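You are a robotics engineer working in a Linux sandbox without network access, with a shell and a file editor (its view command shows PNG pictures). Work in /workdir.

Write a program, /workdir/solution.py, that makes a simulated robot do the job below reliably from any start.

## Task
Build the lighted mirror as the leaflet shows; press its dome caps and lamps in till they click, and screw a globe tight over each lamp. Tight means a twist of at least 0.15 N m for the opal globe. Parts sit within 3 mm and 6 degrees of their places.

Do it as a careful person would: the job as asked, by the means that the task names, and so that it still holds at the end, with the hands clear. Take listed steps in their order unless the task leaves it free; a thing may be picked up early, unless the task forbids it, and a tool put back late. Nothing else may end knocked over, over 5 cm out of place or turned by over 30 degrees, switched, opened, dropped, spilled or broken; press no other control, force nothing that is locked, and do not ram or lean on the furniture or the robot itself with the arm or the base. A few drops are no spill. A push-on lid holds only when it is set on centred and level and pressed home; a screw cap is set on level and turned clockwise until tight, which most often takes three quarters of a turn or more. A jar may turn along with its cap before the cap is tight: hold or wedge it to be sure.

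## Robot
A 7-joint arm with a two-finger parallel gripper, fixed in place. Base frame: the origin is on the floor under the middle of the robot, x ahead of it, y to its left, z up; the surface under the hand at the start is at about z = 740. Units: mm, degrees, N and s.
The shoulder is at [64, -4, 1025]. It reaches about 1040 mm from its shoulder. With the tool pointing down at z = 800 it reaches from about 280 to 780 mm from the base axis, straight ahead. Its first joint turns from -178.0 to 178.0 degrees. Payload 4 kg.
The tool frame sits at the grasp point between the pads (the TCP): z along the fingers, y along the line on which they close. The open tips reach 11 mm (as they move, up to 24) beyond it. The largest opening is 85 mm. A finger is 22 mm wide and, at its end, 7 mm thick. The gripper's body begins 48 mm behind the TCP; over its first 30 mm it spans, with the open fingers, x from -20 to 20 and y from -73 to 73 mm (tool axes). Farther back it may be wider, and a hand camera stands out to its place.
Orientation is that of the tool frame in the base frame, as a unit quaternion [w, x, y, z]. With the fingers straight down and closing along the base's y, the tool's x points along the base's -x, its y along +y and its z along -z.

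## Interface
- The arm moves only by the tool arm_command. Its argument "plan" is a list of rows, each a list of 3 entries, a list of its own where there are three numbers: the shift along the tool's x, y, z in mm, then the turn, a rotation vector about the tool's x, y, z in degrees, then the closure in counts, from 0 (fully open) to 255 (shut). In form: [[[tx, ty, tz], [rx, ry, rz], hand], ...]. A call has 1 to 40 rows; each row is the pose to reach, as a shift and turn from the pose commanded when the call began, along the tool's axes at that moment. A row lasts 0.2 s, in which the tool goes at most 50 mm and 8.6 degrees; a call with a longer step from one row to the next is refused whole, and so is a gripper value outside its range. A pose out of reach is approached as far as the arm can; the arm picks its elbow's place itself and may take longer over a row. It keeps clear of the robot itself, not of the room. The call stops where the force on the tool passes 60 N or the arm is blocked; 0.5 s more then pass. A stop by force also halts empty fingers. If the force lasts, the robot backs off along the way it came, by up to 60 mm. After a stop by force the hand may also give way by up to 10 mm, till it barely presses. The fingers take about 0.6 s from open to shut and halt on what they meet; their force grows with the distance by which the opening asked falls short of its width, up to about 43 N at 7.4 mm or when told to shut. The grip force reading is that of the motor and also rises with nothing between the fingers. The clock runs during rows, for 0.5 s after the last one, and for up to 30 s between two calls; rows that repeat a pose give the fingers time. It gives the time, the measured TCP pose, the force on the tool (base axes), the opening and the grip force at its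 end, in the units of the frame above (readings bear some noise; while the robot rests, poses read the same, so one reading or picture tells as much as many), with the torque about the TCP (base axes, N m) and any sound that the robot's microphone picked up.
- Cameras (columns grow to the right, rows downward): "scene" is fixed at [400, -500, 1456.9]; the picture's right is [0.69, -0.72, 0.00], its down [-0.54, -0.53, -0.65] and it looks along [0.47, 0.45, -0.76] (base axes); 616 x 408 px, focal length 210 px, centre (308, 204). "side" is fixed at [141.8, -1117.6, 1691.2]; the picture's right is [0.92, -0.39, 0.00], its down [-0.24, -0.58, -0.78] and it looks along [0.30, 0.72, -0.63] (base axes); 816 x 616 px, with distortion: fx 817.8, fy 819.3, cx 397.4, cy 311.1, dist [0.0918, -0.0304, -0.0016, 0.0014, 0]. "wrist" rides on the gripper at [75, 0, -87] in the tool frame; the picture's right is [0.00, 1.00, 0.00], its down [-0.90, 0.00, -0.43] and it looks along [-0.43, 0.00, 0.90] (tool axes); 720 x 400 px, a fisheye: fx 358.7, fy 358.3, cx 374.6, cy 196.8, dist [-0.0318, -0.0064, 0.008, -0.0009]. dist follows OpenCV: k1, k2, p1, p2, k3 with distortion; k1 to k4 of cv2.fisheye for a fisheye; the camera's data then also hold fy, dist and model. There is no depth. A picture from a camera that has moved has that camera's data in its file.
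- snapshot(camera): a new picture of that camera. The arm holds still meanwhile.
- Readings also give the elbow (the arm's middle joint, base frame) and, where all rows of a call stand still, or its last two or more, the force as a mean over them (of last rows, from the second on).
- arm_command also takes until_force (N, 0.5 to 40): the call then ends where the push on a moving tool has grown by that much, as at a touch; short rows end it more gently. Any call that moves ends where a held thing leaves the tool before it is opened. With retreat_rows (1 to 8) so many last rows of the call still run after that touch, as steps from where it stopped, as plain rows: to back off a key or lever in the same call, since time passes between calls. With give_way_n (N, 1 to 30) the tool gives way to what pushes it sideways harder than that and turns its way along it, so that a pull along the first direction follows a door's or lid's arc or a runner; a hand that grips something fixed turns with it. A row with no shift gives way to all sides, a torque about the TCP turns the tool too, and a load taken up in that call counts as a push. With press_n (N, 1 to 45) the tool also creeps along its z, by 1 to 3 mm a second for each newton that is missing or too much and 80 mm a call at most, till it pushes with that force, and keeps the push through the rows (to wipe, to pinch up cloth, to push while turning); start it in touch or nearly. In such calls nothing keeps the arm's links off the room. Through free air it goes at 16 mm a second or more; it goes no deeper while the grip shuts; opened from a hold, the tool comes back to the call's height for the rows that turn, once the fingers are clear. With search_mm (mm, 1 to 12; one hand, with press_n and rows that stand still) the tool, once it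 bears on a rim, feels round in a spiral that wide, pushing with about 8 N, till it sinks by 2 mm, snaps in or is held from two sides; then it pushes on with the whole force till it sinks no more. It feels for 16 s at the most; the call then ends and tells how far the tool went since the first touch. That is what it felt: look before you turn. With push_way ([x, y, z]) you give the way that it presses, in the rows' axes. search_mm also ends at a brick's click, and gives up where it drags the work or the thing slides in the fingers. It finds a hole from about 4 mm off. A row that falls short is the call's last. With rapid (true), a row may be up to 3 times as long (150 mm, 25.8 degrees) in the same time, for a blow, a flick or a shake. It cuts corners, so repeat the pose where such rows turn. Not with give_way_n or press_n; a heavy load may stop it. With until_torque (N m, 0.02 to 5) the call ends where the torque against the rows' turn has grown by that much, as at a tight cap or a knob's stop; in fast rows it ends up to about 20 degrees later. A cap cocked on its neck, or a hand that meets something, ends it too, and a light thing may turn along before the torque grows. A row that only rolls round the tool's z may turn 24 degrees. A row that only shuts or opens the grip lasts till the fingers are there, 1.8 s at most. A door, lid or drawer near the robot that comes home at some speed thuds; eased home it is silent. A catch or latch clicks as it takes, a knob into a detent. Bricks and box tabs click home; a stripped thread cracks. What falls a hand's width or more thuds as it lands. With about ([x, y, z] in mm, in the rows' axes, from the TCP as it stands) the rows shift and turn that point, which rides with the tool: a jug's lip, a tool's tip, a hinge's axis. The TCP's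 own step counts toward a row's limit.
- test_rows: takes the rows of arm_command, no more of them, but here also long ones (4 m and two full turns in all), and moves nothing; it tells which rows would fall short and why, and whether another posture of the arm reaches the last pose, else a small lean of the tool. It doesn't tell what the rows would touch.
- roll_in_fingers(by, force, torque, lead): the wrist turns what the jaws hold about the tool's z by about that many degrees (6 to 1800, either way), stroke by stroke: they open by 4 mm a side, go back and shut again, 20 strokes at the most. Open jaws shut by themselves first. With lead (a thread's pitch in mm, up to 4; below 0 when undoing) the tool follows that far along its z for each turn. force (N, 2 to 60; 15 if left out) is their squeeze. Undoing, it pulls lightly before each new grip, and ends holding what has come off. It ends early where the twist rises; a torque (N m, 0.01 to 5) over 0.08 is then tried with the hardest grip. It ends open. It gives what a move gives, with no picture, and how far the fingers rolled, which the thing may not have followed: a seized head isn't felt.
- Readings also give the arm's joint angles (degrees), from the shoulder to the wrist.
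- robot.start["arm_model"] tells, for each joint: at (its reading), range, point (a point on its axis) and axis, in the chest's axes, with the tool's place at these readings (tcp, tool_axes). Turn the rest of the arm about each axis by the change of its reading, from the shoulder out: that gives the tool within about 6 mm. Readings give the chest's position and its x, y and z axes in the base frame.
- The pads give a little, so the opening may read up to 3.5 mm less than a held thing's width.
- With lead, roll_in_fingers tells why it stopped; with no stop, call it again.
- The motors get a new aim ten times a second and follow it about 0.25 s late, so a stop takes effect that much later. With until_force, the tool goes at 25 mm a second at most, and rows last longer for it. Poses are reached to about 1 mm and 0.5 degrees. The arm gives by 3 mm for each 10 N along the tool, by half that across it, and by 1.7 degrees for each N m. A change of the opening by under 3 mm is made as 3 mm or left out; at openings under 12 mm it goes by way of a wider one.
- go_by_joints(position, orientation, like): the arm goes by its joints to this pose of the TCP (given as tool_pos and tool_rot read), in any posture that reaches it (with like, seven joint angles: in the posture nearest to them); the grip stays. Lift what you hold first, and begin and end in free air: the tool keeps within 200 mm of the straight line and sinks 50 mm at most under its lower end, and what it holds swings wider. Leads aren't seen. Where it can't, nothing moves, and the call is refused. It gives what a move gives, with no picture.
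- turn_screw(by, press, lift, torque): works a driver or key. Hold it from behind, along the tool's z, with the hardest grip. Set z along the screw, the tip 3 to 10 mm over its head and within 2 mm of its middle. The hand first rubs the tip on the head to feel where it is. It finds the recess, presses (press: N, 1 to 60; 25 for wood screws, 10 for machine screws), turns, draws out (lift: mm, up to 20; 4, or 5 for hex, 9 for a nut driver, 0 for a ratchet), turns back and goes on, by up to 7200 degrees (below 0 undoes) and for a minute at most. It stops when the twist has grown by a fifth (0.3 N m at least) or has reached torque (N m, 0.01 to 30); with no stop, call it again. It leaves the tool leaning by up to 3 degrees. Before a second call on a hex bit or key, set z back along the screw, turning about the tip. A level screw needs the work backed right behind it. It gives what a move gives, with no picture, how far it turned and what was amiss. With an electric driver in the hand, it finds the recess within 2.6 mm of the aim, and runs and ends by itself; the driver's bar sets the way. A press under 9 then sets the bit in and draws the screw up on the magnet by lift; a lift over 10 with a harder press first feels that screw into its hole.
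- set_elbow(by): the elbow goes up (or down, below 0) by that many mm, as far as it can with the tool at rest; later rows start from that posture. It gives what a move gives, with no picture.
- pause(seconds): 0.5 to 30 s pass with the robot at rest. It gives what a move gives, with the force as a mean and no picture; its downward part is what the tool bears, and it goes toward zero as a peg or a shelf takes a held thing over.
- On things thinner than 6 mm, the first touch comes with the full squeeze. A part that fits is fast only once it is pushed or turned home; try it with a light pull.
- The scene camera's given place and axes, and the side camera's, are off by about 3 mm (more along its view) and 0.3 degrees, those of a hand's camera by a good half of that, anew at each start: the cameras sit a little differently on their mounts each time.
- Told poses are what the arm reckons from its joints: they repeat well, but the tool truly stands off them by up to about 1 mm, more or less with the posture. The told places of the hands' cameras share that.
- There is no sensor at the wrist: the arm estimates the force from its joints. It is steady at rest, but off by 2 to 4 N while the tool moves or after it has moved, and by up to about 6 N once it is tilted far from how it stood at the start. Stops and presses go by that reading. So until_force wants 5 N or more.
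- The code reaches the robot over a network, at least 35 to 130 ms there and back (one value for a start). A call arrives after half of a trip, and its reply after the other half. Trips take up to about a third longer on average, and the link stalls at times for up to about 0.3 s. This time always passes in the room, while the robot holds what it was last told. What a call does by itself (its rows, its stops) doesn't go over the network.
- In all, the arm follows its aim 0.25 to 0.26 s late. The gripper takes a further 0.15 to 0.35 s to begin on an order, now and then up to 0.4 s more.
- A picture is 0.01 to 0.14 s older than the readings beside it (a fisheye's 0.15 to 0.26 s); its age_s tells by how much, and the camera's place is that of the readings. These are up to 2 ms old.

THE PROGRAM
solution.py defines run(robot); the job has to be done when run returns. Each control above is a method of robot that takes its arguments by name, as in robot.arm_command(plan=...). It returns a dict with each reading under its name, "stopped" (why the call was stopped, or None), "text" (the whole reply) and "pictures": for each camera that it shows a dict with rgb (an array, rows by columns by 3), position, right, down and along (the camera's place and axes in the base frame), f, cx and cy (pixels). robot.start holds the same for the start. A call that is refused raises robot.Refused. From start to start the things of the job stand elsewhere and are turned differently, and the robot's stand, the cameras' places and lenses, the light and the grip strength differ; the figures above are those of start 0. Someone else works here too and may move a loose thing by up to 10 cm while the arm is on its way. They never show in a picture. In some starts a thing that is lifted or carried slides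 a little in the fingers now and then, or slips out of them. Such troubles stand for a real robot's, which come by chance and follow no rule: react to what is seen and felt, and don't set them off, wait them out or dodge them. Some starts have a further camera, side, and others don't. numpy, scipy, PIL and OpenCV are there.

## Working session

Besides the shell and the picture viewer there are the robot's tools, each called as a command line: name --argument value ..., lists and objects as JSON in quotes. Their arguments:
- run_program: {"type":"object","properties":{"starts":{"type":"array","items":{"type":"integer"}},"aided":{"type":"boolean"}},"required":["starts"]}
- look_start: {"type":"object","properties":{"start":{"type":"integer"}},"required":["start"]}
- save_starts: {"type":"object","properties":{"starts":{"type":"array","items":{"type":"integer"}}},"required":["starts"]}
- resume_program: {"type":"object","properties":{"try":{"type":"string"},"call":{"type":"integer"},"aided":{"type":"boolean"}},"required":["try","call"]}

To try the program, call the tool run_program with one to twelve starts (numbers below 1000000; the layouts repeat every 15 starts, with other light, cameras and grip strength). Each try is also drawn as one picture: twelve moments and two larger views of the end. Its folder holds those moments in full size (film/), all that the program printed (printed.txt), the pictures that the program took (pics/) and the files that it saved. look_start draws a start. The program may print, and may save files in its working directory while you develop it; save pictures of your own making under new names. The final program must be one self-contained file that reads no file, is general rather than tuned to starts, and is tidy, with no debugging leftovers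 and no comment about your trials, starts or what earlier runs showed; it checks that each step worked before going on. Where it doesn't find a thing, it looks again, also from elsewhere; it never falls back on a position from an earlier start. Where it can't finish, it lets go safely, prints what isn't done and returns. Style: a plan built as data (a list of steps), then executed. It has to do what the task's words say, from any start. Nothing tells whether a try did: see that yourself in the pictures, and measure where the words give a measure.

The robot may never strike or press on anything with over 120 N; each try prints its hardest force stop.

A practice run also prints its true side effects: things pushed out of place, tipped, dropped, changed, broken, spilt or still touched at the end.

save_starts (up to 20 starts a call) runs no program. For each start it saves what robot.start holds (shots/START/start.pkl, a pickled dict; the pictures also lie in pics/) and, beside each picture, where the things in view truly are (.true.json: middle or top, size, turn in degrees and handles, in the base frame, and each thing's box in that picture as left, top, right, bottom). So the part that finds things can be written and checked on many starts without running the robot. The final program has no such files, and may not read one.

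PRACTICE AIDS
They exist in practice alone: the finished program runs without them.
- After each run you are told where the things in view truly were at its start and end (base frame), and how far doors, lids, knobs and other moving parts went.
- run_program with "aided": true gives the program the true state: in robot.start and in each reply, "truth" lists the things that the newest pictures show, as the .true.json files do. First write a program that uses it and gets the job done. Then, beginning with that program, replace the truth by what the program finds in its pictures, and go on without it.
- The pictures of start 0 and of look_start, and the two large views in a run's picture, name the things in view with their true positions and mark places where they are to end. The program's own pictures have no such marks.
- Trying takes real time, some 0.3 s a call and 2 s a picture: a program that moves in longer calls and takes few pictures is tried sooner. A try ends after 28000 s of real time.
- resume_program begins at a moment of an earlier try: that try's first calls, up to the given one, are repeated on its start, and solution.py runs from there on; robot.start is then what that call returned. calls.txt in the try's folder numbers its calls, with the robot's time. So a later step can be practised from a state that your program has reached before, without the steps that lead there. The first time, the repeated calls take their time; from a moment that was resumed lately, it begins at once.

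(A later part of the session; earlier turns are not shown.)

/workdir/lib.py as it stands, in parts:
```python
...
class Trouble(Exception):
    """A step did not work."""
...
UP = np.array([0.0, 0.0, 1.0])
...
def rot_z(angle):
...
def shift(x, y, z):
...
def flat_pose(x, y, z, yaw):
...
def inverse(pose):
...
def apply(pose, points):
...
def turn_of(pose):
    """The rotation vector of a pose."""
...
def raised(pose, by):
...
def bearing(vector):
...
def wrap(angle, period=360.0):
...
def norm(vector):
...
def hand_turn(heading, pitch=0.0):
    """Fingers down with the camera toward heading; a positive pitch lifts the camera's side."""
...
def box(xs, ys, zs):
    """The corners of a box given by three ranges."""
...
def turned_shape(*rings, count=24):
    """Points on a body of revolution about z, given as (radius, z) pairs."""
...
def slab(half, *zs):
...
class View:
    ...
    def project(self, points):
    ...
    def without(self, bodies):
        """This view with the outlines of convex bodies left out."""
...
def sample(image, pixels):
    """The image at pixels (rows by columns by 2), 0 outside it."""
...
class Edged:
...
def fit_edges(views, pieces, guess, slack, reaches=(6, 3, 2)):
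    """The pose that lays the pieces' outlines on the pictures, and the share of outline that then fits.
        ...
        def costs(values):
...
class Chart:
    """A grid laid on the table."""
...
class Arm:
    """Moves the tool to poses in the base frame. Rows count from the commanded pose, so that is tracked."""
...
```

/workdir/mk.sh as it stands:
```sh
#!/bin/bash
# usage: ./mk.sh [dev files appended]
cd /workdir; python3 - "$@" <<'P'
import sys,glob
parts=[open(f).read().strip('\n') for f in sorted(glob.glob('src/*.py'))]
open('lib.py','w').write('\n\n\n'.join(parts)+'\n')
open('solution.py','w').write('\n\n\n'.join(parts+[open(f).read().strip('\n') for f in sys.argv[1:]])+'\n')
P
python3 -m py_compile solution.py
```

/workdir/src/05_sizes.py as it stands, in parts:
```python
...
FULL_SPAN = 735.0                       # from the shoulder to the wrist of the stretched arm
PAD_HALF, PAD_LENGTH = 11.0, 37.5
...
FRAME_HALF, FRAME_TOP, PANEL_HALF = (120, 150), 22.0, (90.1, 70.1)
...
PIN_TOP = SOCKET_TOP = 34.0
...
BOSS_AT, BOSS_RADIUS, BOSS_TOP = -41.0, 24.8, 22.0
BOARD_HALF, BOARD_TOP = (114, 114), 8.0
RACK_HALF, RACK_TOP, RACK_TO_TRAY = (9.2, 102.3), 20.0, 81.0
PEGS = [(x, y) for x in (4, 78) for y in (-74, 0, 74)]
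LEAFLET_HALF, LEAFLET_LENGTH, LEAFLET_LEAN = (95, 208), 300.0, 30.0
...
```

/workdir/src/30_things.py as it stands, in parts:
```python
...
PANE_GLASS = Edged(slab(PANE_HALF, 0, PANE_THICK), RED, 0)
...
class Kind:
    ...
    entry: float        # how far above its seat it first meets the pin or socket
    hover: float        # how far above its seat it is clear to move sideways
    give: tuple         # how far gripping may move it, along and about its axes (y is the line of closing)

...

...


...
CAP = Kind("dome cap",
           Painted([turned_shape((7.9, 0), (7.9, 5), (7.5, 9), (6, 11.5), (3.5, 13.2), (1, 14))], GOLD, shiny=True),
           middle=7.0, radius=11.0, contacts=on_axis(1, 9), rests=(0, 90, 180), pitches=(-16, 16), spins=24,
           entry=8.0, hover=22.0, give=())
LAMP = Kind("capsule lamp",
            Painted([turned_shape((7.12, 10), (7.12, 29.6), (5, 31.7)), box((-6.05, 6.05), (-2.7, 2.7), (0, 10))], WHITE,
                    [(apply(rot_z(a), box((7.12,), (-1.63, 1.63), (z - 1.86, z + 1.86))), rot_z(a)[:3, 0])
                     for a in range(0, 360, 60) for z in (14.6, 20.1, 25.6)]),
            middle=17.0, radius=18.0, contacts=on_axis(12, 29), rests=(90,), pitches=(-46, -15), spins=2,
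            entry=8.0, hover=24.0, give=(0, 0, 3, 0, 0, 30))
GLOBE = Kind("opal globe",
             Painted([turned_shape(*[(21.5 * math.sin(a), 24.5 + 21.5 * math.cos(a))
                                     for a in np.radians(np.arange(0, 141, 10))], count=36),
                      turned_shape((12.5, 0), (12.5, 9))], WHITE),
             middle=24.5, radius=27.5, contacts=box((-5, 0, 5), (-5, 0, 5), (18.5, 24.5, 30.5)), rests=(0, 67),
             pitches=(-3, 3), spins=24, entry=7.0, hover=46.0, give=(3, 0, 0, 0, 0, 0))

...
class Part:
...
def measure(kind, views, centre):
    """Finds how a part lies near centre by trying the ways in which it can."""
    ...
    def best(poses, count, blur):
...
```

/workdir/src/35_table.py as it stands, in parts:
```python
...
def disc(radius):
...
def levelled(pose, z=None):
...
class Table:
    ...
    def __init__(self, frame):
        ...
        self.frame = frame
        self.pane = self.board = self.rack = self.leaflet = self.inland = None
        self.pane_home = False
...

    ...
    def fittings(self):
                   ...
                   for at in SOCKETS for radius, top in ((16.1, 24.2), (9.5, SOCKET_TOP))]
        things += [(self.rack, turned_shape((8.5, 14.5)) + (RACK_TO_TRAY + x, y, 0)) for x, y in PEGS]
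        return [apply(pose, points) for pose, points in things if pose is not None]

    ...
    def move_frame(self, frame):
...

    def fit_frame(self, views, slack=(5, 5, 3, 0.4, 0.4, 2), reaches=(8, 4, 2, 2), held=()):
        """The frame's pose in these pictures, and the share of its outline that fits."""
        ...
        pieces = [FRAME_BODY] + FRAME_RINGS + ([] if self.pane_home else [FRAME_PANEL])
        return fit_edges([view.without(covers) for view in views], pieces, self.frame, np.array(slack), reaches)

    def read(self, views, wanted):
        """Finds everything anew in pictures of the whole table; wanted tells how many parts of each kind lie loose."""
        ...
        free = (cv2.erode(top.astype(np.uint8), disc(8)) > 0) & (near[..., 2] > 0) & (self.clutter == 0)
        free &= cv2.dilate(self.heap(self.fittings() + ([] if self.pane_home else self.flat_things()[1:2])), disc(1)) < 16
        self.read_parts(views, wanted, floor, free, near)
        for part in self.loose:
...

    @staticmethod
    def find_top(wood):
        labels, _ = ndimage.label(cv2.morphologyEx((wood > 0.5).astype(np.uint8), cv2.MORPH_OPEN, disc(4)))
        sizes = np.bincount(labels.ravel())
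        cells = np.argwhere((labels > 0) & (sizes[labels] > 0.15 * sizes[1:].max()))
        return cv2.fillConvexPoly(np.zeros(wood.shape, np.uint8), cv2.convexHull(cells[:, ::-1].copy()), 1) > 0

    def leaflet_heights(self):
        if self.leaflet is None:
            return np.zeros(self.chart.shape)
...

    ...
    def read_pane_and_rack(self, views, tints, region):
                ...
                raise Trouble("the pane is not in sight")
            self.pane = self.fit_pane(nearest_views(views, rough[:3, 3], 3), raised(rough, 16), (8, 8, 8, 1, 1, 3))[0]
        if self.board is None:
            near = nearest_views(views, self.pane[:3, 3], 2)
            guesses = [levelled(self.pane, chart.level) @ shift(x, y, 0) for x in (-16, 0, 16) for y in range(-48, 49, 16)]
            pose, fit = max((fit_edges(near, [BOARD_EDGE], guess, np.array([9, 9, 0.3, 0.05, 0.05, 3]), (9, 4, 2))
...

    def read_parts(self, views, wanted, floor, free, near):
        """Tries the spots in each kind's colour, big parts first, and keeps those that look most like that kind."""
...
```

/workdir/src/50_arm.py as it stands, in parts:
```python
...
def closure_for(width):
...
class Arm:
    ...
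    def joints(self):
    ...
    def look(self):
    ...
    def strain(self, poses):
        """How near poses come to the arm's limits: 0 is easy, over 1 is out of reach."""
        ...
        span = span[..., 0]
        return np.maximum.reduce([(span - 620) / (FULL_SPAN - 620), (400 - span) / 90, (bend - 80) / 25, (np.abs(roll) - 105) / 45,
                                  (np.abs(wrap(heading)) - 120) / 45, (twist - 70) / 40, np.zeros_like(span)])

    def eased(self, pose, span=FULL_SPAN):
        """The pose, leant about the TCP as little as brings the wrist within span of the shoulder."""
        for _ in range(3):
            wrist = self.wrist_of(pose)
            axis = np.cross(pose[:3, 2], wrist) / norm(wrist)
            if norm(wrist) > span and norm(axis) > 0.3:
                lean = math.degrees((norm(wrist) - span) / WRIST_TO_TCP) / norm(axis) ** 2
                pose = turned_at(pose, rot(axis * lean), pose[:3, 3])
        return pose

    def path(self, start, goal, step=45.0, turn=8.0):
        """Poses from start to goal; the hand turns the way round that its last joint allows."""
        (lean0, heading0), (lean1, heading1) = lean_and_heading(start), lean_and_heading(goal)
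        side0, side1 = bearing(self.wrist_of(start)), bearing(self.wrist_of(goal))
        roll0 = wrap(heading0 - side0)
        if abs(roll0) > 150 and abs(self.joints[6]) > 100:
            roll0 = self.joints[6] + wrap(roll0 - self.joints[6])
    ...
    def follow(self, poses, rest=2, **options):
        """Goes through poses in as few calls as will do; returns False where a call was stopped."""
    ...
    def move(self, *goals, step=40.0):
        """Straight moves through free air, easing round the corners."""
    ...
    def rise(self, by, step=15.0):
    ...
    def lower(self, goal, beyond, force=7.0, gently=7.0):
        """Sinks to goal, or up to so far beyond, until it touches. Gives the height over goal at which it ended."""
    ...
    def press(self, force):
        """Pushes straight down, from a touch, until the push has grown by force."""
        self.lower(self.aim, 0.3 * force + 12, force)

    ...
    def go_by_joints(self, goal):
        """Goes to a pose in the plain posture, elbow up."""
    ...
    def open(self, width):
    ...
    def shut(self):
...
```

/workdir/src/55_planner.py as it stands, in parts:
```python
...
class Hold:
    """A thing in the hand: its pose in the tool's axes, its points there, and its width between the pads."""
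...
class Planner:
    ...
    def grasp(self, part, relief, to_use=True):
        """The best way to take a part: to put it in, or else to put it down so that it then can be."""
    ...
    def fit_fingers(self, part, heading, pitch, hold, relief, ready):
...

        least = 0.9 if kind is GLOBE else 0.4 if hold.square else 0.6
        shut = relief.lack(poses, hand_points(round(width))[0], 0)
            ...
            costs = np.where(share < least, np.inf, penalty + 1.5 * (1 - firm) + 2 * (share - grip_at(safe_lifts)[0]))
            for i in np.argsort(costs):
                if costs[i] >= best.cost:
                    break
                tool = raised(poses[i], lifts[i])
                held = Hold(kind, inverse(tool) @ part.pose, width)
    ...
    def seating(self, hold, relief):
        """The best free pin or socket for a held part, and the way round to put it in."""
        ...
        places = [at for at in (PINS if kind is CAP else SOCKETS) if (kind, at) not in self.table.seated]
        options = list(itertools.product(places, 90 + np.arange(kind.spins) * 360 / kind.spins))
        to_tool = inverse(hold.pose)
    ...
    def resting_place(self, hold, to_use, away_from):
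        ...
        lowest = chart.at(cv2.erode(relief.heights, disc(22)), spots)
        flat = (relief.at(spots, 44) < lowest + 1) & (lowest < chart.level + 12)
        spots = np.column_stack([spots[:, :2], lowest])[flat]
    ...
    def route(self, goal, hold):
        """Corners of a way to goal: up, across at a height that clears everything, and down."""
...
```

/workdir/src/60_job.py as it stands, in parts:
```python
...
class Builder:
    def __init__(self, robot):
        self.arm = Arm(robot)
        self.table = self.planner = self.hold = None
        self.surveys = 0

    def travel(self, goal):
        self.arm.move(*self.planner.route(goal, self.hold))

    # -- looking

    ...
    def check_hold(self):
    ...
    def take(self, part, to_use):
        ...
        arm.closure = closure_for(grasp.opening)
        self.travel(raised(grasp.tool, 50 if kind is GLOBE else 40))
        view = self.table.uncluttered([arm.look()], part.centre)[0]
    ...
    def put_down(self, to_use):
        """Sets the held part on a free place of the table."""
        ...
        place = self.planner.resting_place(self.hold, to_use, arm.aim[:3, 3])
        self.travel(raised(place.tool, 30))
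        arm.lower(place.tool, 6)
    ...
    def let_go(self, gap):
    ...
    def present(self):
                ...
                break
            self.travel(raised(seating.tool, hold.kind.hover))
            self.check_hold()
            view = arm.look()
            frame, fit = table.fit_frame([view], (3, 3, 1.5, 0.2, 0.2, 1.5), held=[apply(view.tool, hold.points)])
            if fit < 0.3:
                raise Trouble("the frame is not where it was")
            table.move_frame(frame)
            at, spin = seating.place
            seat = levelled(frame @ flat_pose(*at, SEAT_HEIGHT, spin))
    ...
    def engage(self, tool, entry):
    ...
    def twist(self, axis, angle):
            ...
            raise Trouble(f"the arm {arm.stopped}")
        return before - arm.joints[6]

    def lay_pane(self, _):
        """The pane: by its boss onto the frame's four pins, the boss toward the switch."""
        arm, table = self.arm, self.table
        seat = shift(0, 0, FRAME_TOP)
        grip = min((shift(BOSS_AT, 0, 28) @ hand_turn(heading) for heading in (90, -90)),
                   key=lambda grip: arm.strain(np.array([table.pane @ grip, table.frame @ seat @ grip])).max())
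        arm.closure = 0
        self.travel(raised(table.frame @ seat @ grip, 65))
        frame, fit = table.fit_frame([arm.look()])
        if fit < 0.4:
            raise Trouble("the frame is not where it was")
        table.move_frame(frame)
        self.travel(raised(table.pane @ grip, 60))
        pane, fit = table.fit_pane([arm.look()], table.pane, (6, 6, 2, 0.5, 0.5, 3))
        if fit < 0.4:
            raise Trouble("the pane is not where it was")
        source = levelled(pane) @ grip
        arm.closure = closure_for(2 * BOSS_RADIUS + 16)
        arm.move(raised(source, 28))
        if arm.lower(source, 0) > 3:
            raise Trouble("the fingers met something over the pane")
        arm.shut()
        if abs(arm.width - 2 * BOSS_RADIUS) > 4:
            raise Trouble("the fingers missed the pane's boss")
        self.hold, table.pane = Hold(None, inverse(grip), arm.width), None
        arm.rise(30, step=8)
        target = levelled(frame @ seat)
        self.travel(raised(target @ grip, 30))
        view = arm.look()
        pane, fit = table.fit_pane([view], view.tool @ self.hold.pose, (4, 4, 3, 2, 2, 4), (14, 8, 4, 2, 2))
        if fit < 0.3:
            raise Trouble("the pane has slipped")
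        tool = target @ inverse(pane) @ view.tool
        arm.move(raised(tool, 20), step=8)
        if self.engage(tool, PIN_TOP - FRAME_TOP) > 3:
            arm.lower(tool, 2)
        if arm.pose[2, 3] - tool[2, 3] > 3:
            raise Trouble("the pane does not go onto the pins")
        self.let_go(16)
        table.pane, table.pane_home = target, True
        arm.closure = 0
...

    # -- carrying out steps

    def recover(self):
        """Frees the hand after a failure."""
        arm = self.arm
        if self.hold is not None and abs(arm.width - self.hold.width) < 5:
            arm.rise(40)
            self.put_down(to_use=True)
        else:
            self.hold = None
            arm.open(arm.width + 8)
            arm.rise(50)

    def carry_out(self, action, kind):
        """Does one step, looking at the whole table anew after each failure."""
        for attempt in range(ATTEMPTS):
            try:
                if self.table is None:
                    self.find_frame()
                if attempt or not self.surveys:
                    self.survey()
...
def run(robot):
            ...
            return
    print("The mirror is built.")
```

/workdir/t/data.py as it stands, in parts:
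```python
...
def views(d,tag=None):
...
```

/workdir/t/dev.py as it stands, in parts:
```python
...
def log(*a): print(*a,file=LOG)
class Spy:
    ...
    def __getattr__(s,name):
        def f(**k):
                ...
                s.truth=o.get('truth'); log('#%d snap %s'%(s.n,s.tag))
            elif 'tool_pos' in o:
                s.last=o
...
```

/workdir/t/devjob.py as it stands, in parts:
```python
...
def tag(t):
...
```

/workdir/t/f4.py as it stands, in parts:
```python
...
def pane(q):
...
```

View /workdir/v/a.png

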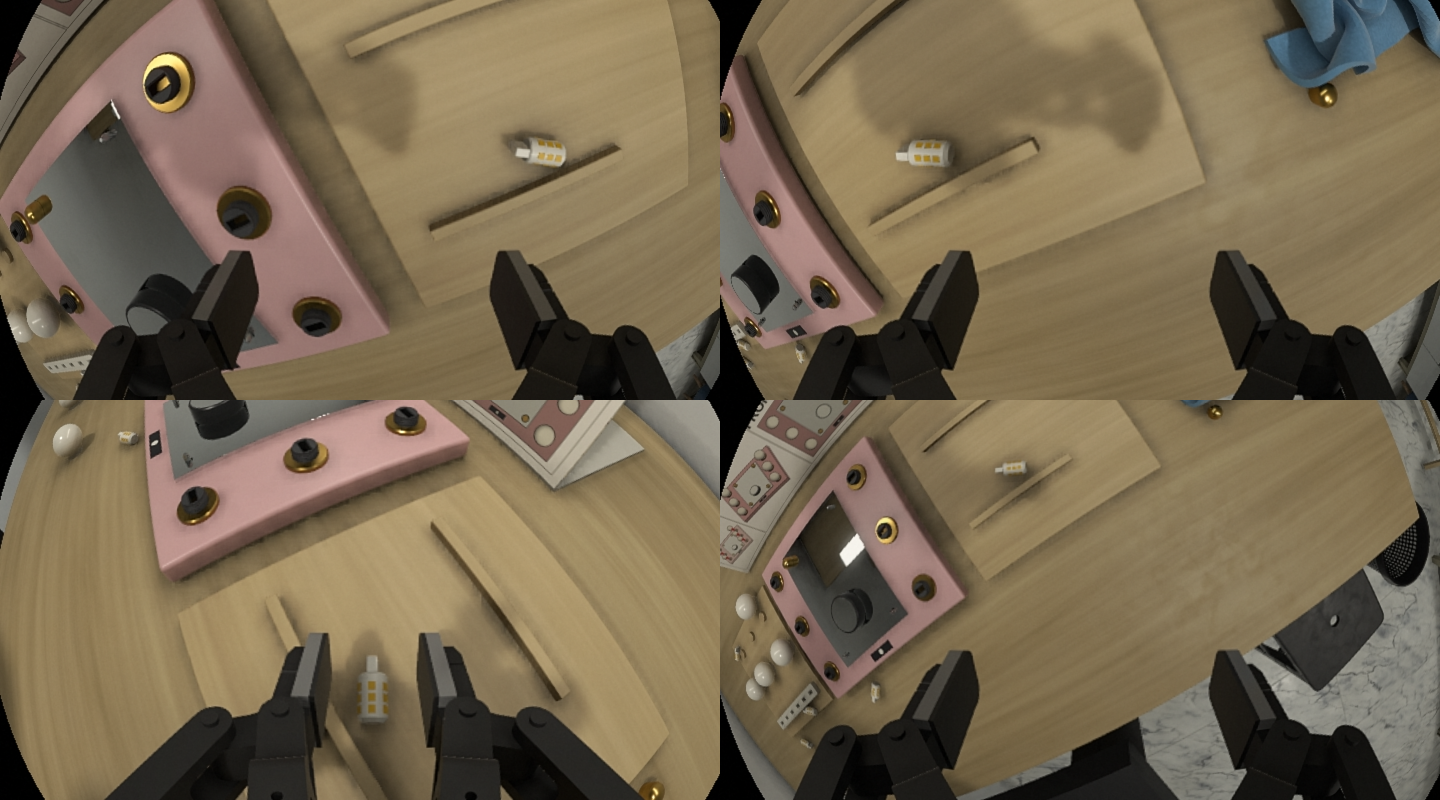

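```bash
cd /workdir && python3 - <<'P'
from t.data import *
ims=[]
for d,names in (('013_start12',('0072','0074','0076')),('013_start9',('0072','0074')),):
    vs=views('runs/'+d); pane=[t for t in views('runs/'+d,'survey')[1].truth+views('runs/'+d,'survey')[4].truth if 'pane' in t['name']][0]
    P=flat_pose(*pane['centre'][:2],740,pane['yaw']+90); print(pane)
    ch=Chart(P,(-130,130),(-150,150),0.5)
    for v in vs:
        if v.name[-8:-4] in names:
            im=sample(v.rgb,v.project(ch.ground+UP*16)).copy()
            for x in (-62,-54,54,62): cv2.line(im,(0,int((x+130)*2)),(60,int((x+130)*2)),(0,255,0),1)
            for y in (-60,60): cv2.line(im,(int((y+150)*2),0),(int((y+150)*2),520),(0,255,0),1)
            ims.append(im)
sheet(ims,3,'v/a.png')
P
cat > t/x1.py <<'P'
def run(robot):
    robot=Spy(robot); arm=Arm(robot)
    for plan in ([[[0,0,-30],[0,0,0],255]],[[[0,0,0],[0,0,-60*k],255] for k in (1,2,3)],[[[0,0,0],[0,0,60*k],255] for k in (1,2,3)],[[[0,0,600],[0,0,0],255]]):
        o=robot.r.test_rows(plan=plan); log({k:v for k,v in o.items() if k not in('truth','pictures')})
P
./mk.sh t/dev.py t/x1.py
```

```text
{'name': 'mirror pane', 'centre': [595.0, -220.0, 767.0], 'size': [150.0, 190.0, 22.0], 'yaw': -90.0, 'tilt': 0, 'foot_top_z': [756.0, 778.0]}
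{'name': 'mirror pane', 'centre': [607.0, -250.0, 767.0], 'size': [150.0, 190.0, 22.0], 'yaw': -90.0, 'tilt': 0, 'foot_top_z': [756.0, 778.0]}
```

View /workdir/v/a.png

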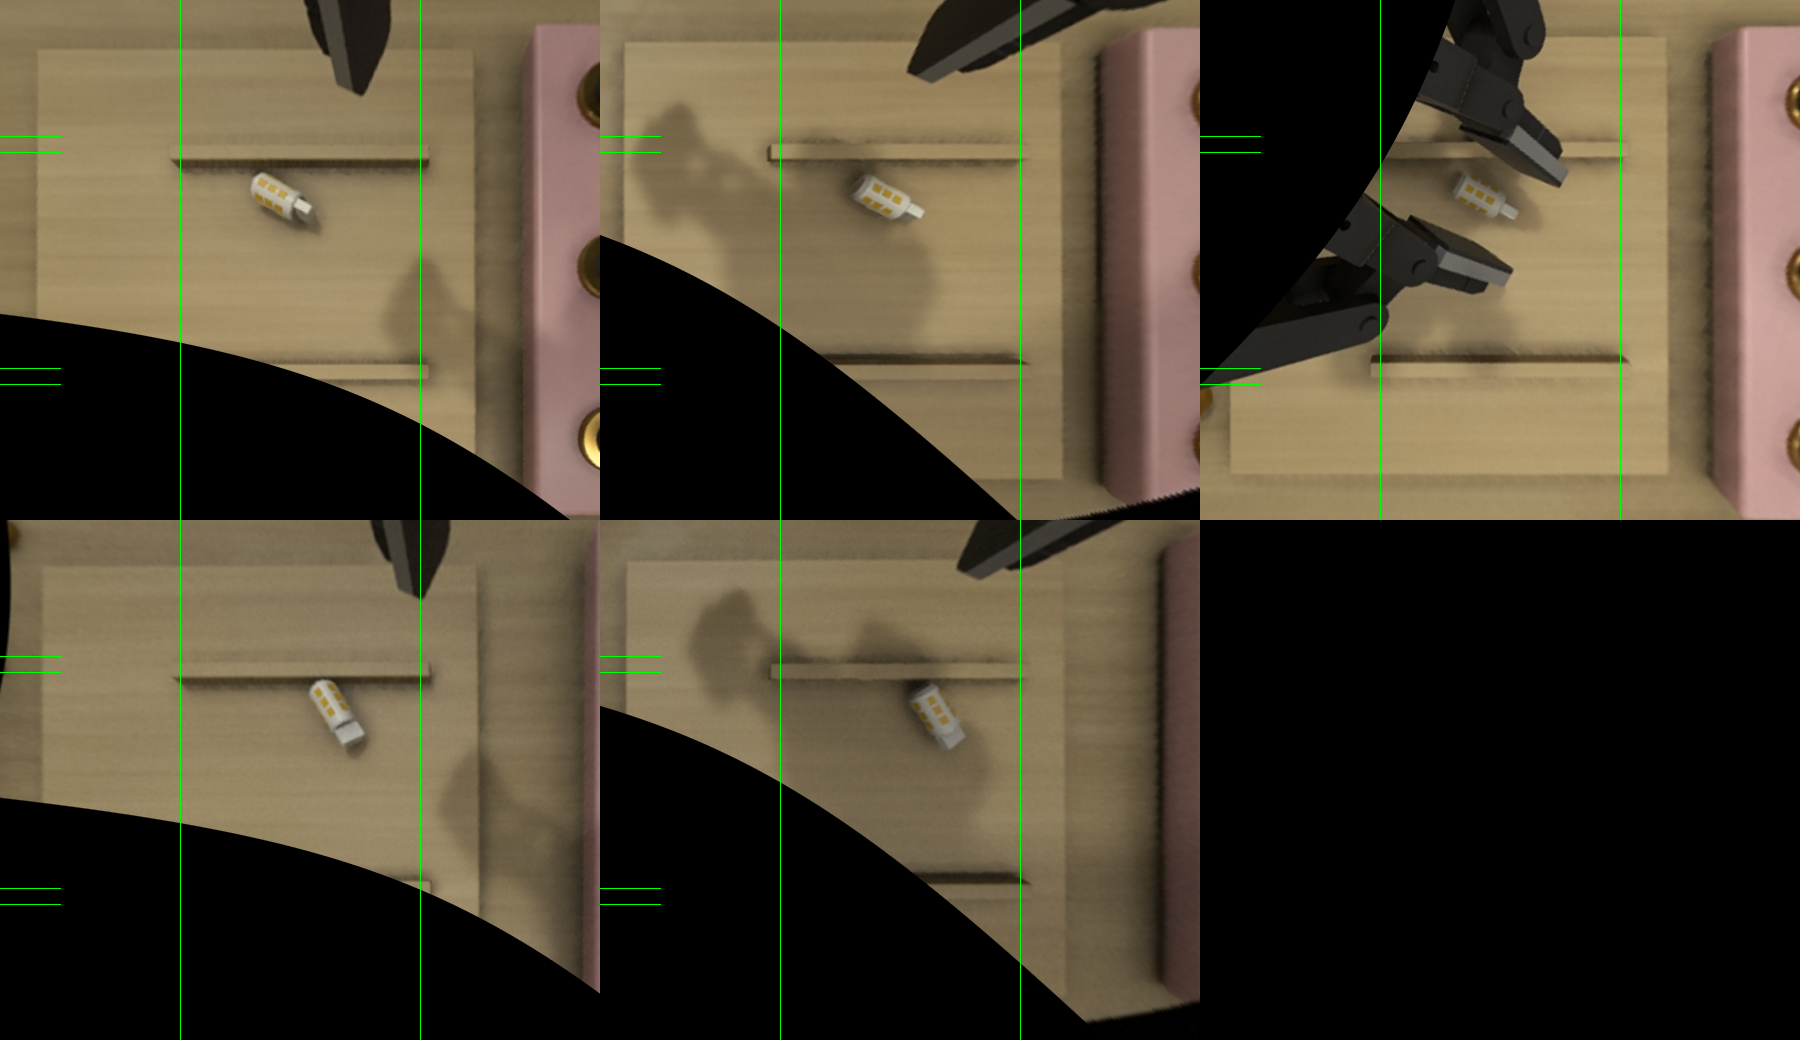

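run_program --starts '[0]' --aided true

```text
start 0: the program ran to its end; ended at 1 s after 4 calls; force stops 0; side effects: none; picture: runs/014_start0/film.png
truly, at the start (base frame, mm): mirror frame middle [619.0, -105.0, 757.0], turned -90.0 degrees; mirror pane middle [595.0, -370.0, 767.0], turned -90.0 degrees; dome cap middle [686.0, -543.0, 747.0], turned -87.0 degrees; dome cap middle [765.0, -417.0, 747.0], turned 152.0 degrees; dome cap middle [421.0, -501.0, 747.0], turned -66.0 degrees; dome cap middle [820.0, -344.0, 747.0], turned -104.0 degrees; capsule lamp middle [766.0, 193.0, 747.0], turned 166.0 degrees; capsule lamp middle [622.0, 338.0, 747.0], turned 171.0 degrees; capsule lamp middle [692.0, 329.0, 747.0], turned -45.0 degrees; capsule lamp middle [451.0, -26.0, 747.0], turned 151.0 degrees; capsule lamp middle [757.0, 244.0, 747.0], turned -69.0 degrees; capsule lamp middle [497.0, 313.0, 755.0], turned -33.0 degrees; opal globe middle [612.0, 272.0, 771.0], turned -90.0 degrees; opal globe middle [613.0, 198.0, 771.0], turned -90.0 degrees; opal globe middle [437.0, 80.0, 763.0], turned 170.0 degrees; opal globe middle [583.0, 119.0, 771.0], turned -146.0 degrees
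truly, at the end (base frame, mm): mirror frame middle [619.0, -105.0, 757.0], turned -90.0 degrees; mirror pane middle [595.0, -370.0, 767.0], turned -90.0 degrees; dome cap middle [686.0, -543.0, 747.0], turned -87.0 degrees; dome cap middle [765.0, -417.0, 747.0], turned 152.0 degrees; dome cap middle [421.0, -501.0, 747.0], turned -66.0 degrees; dome cap middle [820.0, -344.0, 747.0], turned -104.0 degrees; capsule lamp middle [766.0, 193.0, 747.0], turned 166.0 degrees; capsule lamp middle [622.0, 338.0, 747.0], turned 171.0 degrees; capsule lamp middle [692.0, 329.0, 747.0], turned -45.0 degrees; capsule lamp middle [451.0, -26.0, 747.0], turned 151.0 degrees; capsule lamp middle [757.0, 244.0, 747.0], turned -69.0 degrees; capsule lamp middle [497.0, 313.0, 755.0], turned -33.0 degrees; opal globe middle [612.0, 272.0, 771.0], turned -90.0 degrees; opal globe middle [613.0, 198.0, 771.0], turned -90.0 degrees; opal globe middle [437.0, 80.0, 763.0], turned 170.0 degrees; opal globe middle [583.0, 119.0, 771.0], turned -146.0 degrees
```

```bash
cd /workdir && cat runs/014_start0/log.txt
```

```text
{'stopped': None, 'text': 'every row is in reach', 'every row is in reach': ''}
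{'stopped': None, 'text': 'would fall short: row 2, 3 (row 2: joint 6, 7 at its end (1 is at the shoulder); short by 2.0 mm and 11.0 degrees; another posture of the arm reaches the last pose)', 'would fall short': 'row 2, 3 (row 2: joint 6, 7 at its end (1 is at the shoulder); short by 2.0 mm and 11.0 degrees; another posture of the arm reaches the last pose)'}
{'stopped': None, 'text': 'every row is in reach', 'every row is in reach': ''}
{'stopped': None, 'text': 'every row is in reach', 'every row is in reach': ''}
```

```bash
cd /workdir && cat > t/ed.py <<'P'
def sub(f,a,b,n=1):
    f='/workdir/'+f; s=open(f).read(); assert s.count(a)>=1,(f,a); open(f,'w').write(s.replace(a,b) if n==0 else s.replace(a,b,n))
def between(f,a,b,new):
    f='/workdir/'+f; s=open(f).read(); i=s.index(a); j=s.index(b,i+1) if b else len(s); open(f,'w').write(s[:i]+new+s[j:])
P
python3 - <<'P'
from t.ed import *
sub('src/05_sizes.py',"BOARD_HALF, BOARD_TOP = (114, 114), 8.0\n","BOARD_HALF, BOARD_TOP = (114, 114), 8.0\nRIB_AT, RIB_HALF, RIB_TOP = 54.0, (5, 66), 16.0     # the pane lies on two ribs of its board\n")
f='src/35_table.py'
sub(f,"self.pane = self.board = self.rack","self.pane = self.board = self.ribs = self.rack")
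sub(f,"        things += [(self.rack, turned_shape((8.5","        things += [(self.ribs, slab(RIB_HALF, RIB_TOP) + (x, 0, 0)) for x in (-RIB_AT, RIB_AT)]\n        things += [(self.rack, turned_shape((8.5")
sub(f,"        if self.board is None:\n","        if self.ribs is None:\n            self.ribs = levelled(self.pane, chart.level)\n")
sub(f,"guesses = [levelled(self.pane, chart.level) @ shift(x, y, 0)","guesses = [self.ribs @ shift(x, y, 0)")
sub(f,"raised(rough, 16)","raised(rough, RIB_TOP)")
sub(f,"disc(1)) < 16\n","disc(1)) < 17\n")
between(f,"    @staticmethod\n    def fit_pane","    def read_parts",'''    @staticmethod
    def fit_pane(views, guess, slack=5.0):
        """The pane's pose and the share of its outline that fits. Height and tilt change only on good evidence."""
        (flat, flat_fit), (free, free_fit) = (
            fit_edges(views, [PANE_GLASS], guess, np.array([slack, slack, dz, tilt, tilt, 3]), (14, 8, 4, 2, 2))
            for dz, tilt in ((0.02, 0.01), (slack, 2)))
        return (free, free_fit) if free_fit > flat_fit + 0.2 else (flat, flat_fit)

''')
sub(f,"raised(rough, RIB_TOP), (8, 8, 8, 1, 1, 3))[0]","raised(rough, RIB_TOP), 8)[0]")
f='src/30_things.py'
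sub(f,"    hover: float ","    bare: float         # how much of it, from the foot up, the fingers must leave free\n    hover: float ")
sub(f,"entry=8.0, hover=22.0","entry=8.0, bare=0.8, hover=22.0")
sub(f,"entry=8.0, hover=24.0","entry=8.0, bare=9.0, hover=24.0")
sub(f,"entry=7.0, hover=46.0","entry=7.0, bare=9.0, hover=46.0")
f='src/55_planner.py'
sub(f,'''        least = 0.9 if''','''        def bare_at(lifts):
            corners = apply(turn, box((-PAD_HALF, PAD_HALF), (0,), (tip,))) - part.pose[:3, 3]
            return (corners @ part.pose[:3, 2]).min() + (poses[:, :3, 3] + lifts[:, None] * UP) @ part.pose[:3, 2]

        least = 0.9 if''')
sub(f,'''            for i in np.argsort(costs):
                if costs[i] >= best.cost:
                    break
                tool = raised''','''            costs[ready & (bare_at(lifts) < kind.bare)] = np.inf
            for i in np.argsort(costs):
                if costs[i] >= best.cost:
                    break
                tool = raised''')
sub(f,"(lowest < chart.level + 12)","(lowest < chart.level + 1)")
sub(f,'''        options = list(itertools.product(places, 90''','''        if kind is GLOBE:
            places = [at for at in places if (LAMP, at) in self.table.seated]
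        options = list(itertools.product(places, 90''')
f='src/50_arm.py'
sub(f,'''        return np.maximum.reduce([(span - 620) / (FULL_SPAN - 620), (400 - span) / 90, (bend - 80) / 25, (np.abs(roll) - 105) / 45,
                                  (np.abs(wrap(heading)) - 120) / 45, (twist - 70) / 40, np.zeros_like(span)])
''','''        return np.maximum.reduce([(span - 620) / (FULL_SPAN - 620), (400 - span) / 90, (bend - 80) / 25,
                                  (30 - bend) / 40, (np.abs(roll) - 105) / 45, (np.abs(wrap(heading)) - 120) / 45,
                                  (twist - 70) / 40, np.zeros_like(span)])

    @property
    def awkward(self):
        """Whether the arm has drifted far from its plain posture."""
        return self.state["elbow"][2] < self.shoulder[2] + 60 or (self.joints[5] < -20 and abs(self.joints[4]) > 90)

    def reaches(self, *goals):
        """Whether the arm can go straight through these poses in its present posture."""
        poses = [self.aim]
        for goal in goals:
            poses += self.path(poses[-1], goal, 90.0, 16.0)
        picks = np.unique(np.linspace(1, len(poses) - 1, 40).round().astype(int))
        steps = [inverse(self.aim) @ poses[i] for i in picks]
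        plan = [[step[:3, 3].tolist(), turn_of(step).tolist(), self.closure] for step in steps]
        return "would fall short" not in self.robot.test_rows(plan=plan)["text"]
''')
sub(f,'''self.lower(self.aim, 0.3 * force + 12, force)''','''self.lower(self.aim, 0.8 * force + 6, force)''')
f='src/60_job.py'
between(f,"    def travel","    # -- looking",'''    def travel(self, goal, *then):
        """Goes to goal over everything, in a posture from which the poses in then can be reached too."""
        arm = self.arm
        corners = self.planner.route(goal, self.hold)
        if arm.awkward or not arm.reaches(*corners, *then):
            self.straighten()
            corners = self.planner.route(goal, self.hold)
            if not arm.reaches(*corners, *then):
                raise Trouble("a pose is out of reach")
        arm.move(*corners)

    def straighten(self):
        """Takes the arm back to its plain posture, high over the near edge of the table."""
        arm = self.arm
        side = bearing(arm.aim[:3, 3] - arm.shoulder)
        point = arm.shoulder * [1, 1, 0] + apply(rot_z(side), (440, 0, self.table.chart.level + 260))
        lifted = raised(arm.aim, max(self.table.chart.level + 150 - arm.aim[2, 3], 0))
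        for pose in (lifted, shift(*point - lifted[:3, 3]) @ lifted):
            pose = arm.eased(pose, FULL_SPAN - 20)
            if pose is lifted or arm.reaches(pose):
                arm.follow(arm.path(arm.aim, pose))
        arm.go_by_joints(shift(*point) @ hand_turn(side, 10))

''')
sub(f,"self.travel(raised(grasp.tool, 50 if kind is GLOBE else 40))","self.travel(raised(grasp.tool, 50 if kind is GLOBE else 40), grasp.tool)")
sub(f,"self.travel(raised(place.tool, 30))","self.travel(raised(place.tool, 30), place.tool)")
sub(f,"self.travel(raised(seating.tool, hold.kind.hover))","self.travel(raised(seating.tool, hold.kind.hover), seating.tool)")
sub(f,"        return before - arm.joints[6]\n","        rolled = before - arm.joints[6]\n        return rolled + wrap(bearing(start[:3, 0]) - bearing(arm.pose[:3, 0]) - rolled)\n")
between(f,"    def lay_pane","    # -- carrying out steps",'''    def lay_pane(self, _):
        """The pane: by its boss onto the frame's four pins, the boss toward the switch."""
        arm, table = self.arm, self.table
        seat = shift(0, 0, FRAME_TOP)
        grip = min((shift(BOSS_AT, 0, 28) @ hand_turn(heading) for heading in (90, -90)),
                   key=lambda grip: arm.strain(np.array([table.pane @ grip, table.frame @ seat @ grip])).max())
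        arm.closure = 0
        self.travel(raised(table.frame @ seat @ grip, 65))
        self.follow_frame(arm.look())
        self.take_pane(grip)
        target = table.frame @ seat
        self.travel(raised(target @ inverse(self.hold.pose), 30))
        self.check_hold()
        view = arm.look()
        pane, fit = table.fit_pane([view], view.tool @ self.hold.pose)
        if fit < 0.3:
            raise Trouble("the pane has shifted in the hand")
        tool = target @ inverse(pane) @ view.tool
        arm.move(raised(tool, 20), step=8)
        self.engage(tool, PIN_TOP - FRAME_TOP)
        if not arm.stopped and arm.pose[2, 3] > tool[2, 3] + 1:
            arm.lower(tool, 2)
        if arm.pose[2, 3] > tool[2, 3] + 5:
            raise Trouble("the pane does not go onto the pins")
        self.let_go(16)
        table.pane, table.pane_home = target, True
        arm.closure = 0
        arm.rise(70)
        view = arm.look()
        self.follow_frame(view)
        pane, fit = table.fit_pane([view], table.pane)
        off = inverse(table.pane) @ pane
        if fit < 0.3 or norm(off[:3, 3]) > 3 or norm(turn_of(off)) > 2:
            table.pane_home = False
            raise Trouble("the pane does not lie in its place")

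    def take_pane(self, grip):
        arm, table = self.arm, self.table
        self.travel(raised(table.pane @ grip, 60), table.pane @ grip)
        pane, fit = table.fit_pane([arm.look()], table.pane)
        if fit < 0.4:
            raise Trouble("the pane is not where it was")
        self.pane_source = pane @ grip
        arm.closure = closure_for(2 * BOSS_RADIUS + 16)
        arm.move(raised(self.pane_source, 28))
        if arm.lower(self.pane_source, 0) > 4:
            raise Trouble("the fingers met something over the pane")
        self.hold = Hold(None, inverse(grip), 2 * BOSS_RADIUS)
        self.hold.pose[2, 3] = (inverse(arm.pose) @ pane)[2, 3]
        arm.shut()
        self.check_hold()
        table.pane = None
        arm.rise(30, step=8)

    def follow_frame(self, view):
        """Corrects the frame's place by a close picture."""
        held = [] if self.hold is None else [apply(view.tool, self.hold.points)]
        frame, fit = self.table.fit_frame([view], held)
        if fit < 0.35:
            raise Trouble("the frame is not where it was")
        self.table.move_frame(frame)
        return frame

''')
sub(f,'''            view = arm.look()
            frame, fit = table.fit_frame([view], (3, 3, 1.5, 0.2, 0.2, 1.5), held=[apply(view.tool, hold.points)])
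            if fit < 0.3:
                raise Trouble("the frame is not where it was")
            table.move_frame(frame)
''','''            frame = self.follow_frame(arm.look())
''')
sub(f,"self.table = self.planner = self.hold = None","self.table = self.planner = self.hold = self.pane_source = None")
between(f,"    def recover","    def carry_out",'''    def recover(self):
        """Frees the hand after a failure."""
        arm = self.arm
        if self.hold is None or abs(arm.width - self.hold.width) > 5:
            self.hold = None
            arm.open(arm.width + 8)
            arm.rise(50)
        elif self.hold.kind is None:
            arm.rise(25)
            self.travel(raised(self.pane_source, 30))
            arm.lower(self.pane_source, 8)
            self.let_go(16)
            arm.rise(50)
        else:
            arm.rise(40)
            self.put_down(to_use=True)

''')
sub(f,'''            return
    print("The mirror''','''            return
    builder.arm.rise(100)
    print("The mirror''')
f='src/35_table.py'
sub(f,"def fit_frame(self, views, slack=(5, 5, 3, 0.4, 0.4, 2), reaches=(8, 4, 2, 2), held=()):","def fit_frame(self, views, held=()):")
sub(f,"        return fit_edges([view.without(covers) for view in views], pieces, self.frame, np.array(slack), reaches)","        slack = np.array([4, 4, 2, 0.3, 0.3, 2])\n        return fit_edges([view.without(covers) for view in views], pieces, self.frame, slack, (8, 4, 2, 2))")
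sub('t/dev.py',"            elif 'tool_pos' in o:","            elif name=='test_rows':\n                if 'short' in o['text']: log('!!! #%d test'%s.n,o['text'])\n            elif 'tool_pos' in o:")
P
./mk.sh t/dev.py t/devjob.py; cat > t/m4.py <<'P'
# close-up measure vs truth on all 'part' view pairs
from t.data import *
from t.h1 import tile
import time
K={'cap':CAP,'lamp':LAMP,'globe':GLOBE}
def pairs(d,kind=None):
    vs=views(d,'part'); i=0
    while i+1<len(vs):
        if vs[i].tag==vs[i+1].tag:
            w=vs[i].tag.split()
            if kind in(None,w[1]): yield K[w[1]],np.array(w[2:5],float),vs[i:i+2]
            i+=2
        else: i+=1
if __name__=='__main__':
    ims=[]
    for d in sys.argv[2:]:
        for kind,c,vs in pairs('runs/'+d,sys.argv[1]):
            t0=time.time(); p=measure(kind,vs,c+.5); t=min([t for t in vs[0].truth+vs[1].truth if t['name']==kind.name],key=lambda t:norm(t['centre']-p.centre))
            print(d,vs[0].name[-8:-4],(p.centre-t['centre']).round(1),'tilt %.0f/%d like %.2f roll %.0f'%(p.tilt,t['tilt'],p.likeness,wrap(math.degrees(math.atan2(p.pose[2,1],p.pose[2,0])),180)),'%.1fs'%(time.time()-t0)); ims+=[tile(v,[p],r=36,s=3) for v in vs]
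    sheet(ims[:48],8,'v/a.png')
P
python3 -m t.m4 lamp 012_start0 012_start3 013_start{0,3,6,9,12}
```

```text
012_start0 0056 [ 0.8 -1.1  1. ] tilt 91/90 like 0.91 roll -0 1.0s
012_start0 0072 [-1.8 -1.4  1.8] tilt 90/90 like 0.95 roll -16 1.0s
012_start0 0116 [-1.4 -1.7  1. ] tilt 91/90 like 0.96 roll 11 0.9s
012_start3 0056 [0.9 1.8 0.9] tilt 90/90 like 0.88 roll -3 1.0s
012_start3 0103 [-1.8  1.1  0.5] tilt 90/90 like 0.92 roll -3 0.9s
012_start3 0119 [ 0.4  1.4 -0.4] tilt 90/90 like 0.93 roll -24 1.0s
013_start0 0056 [ 0.9 -1.3  1. ] tilt 90/90 like 0.91 roll 0 1.0s
013_start0 0072 [-1.4 -1.3  1.6] tilt 91/90 like 0.86 roll -0 1.0s
013_start3 0056 [-1.7  1.5  0.5] tilt 90/90 like 0.95 roll -3 1.0s
013_start3 0073 [-1.  -0.6  0.6] tilt 91/90 like 0.94 roll -17 1.0s
013_start3 0090 [2.1 1.3 0.3] tilt 89/90 like 0.92 roll -10 0.9s
013_start6 0057 [-0.6 -1.   1.1] tilt 91/90 like 0.87 roll 1 1.0s
013_start6 0098 [-1.4 -1.7  1.2] tilt 90/90 like 0.96 roll -36 1.0s
013_start9 0056 [-7.9  0.1  1.1] tilt 90/90 like 0.65 roll -70 1.0s
013_start9 0072 [-1.4  4.1 -2.7] tilt 47/90 like 0.62 roll 16 1.0s
013_start9 0088 [1.1 1.2 1.2] tilt 91/90 like 0.90 roll 53 1.0s
013_start9 0123 [-0.3 -0.9  1.2] tilt 91/90 like 0.90 roll 2 1.0s
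013_start9 0139 [-6.7  5.2 -2.4] tilt 118/90 like 0.37 roll 30 1.0s
013_start12 0056 [ 0.2 -1.   1. ] tilt 91/90 like 0.96 roll 2 1.0s
013_start12 0072 [ 0.4 -1.6  1.4] tilt 91/90 like 0.91 roll -2 1.0s
013_start12 0100 [ 0.5 -1.4  1.2] tilt 91/90 like 0.90 roll -2 1.0s
```

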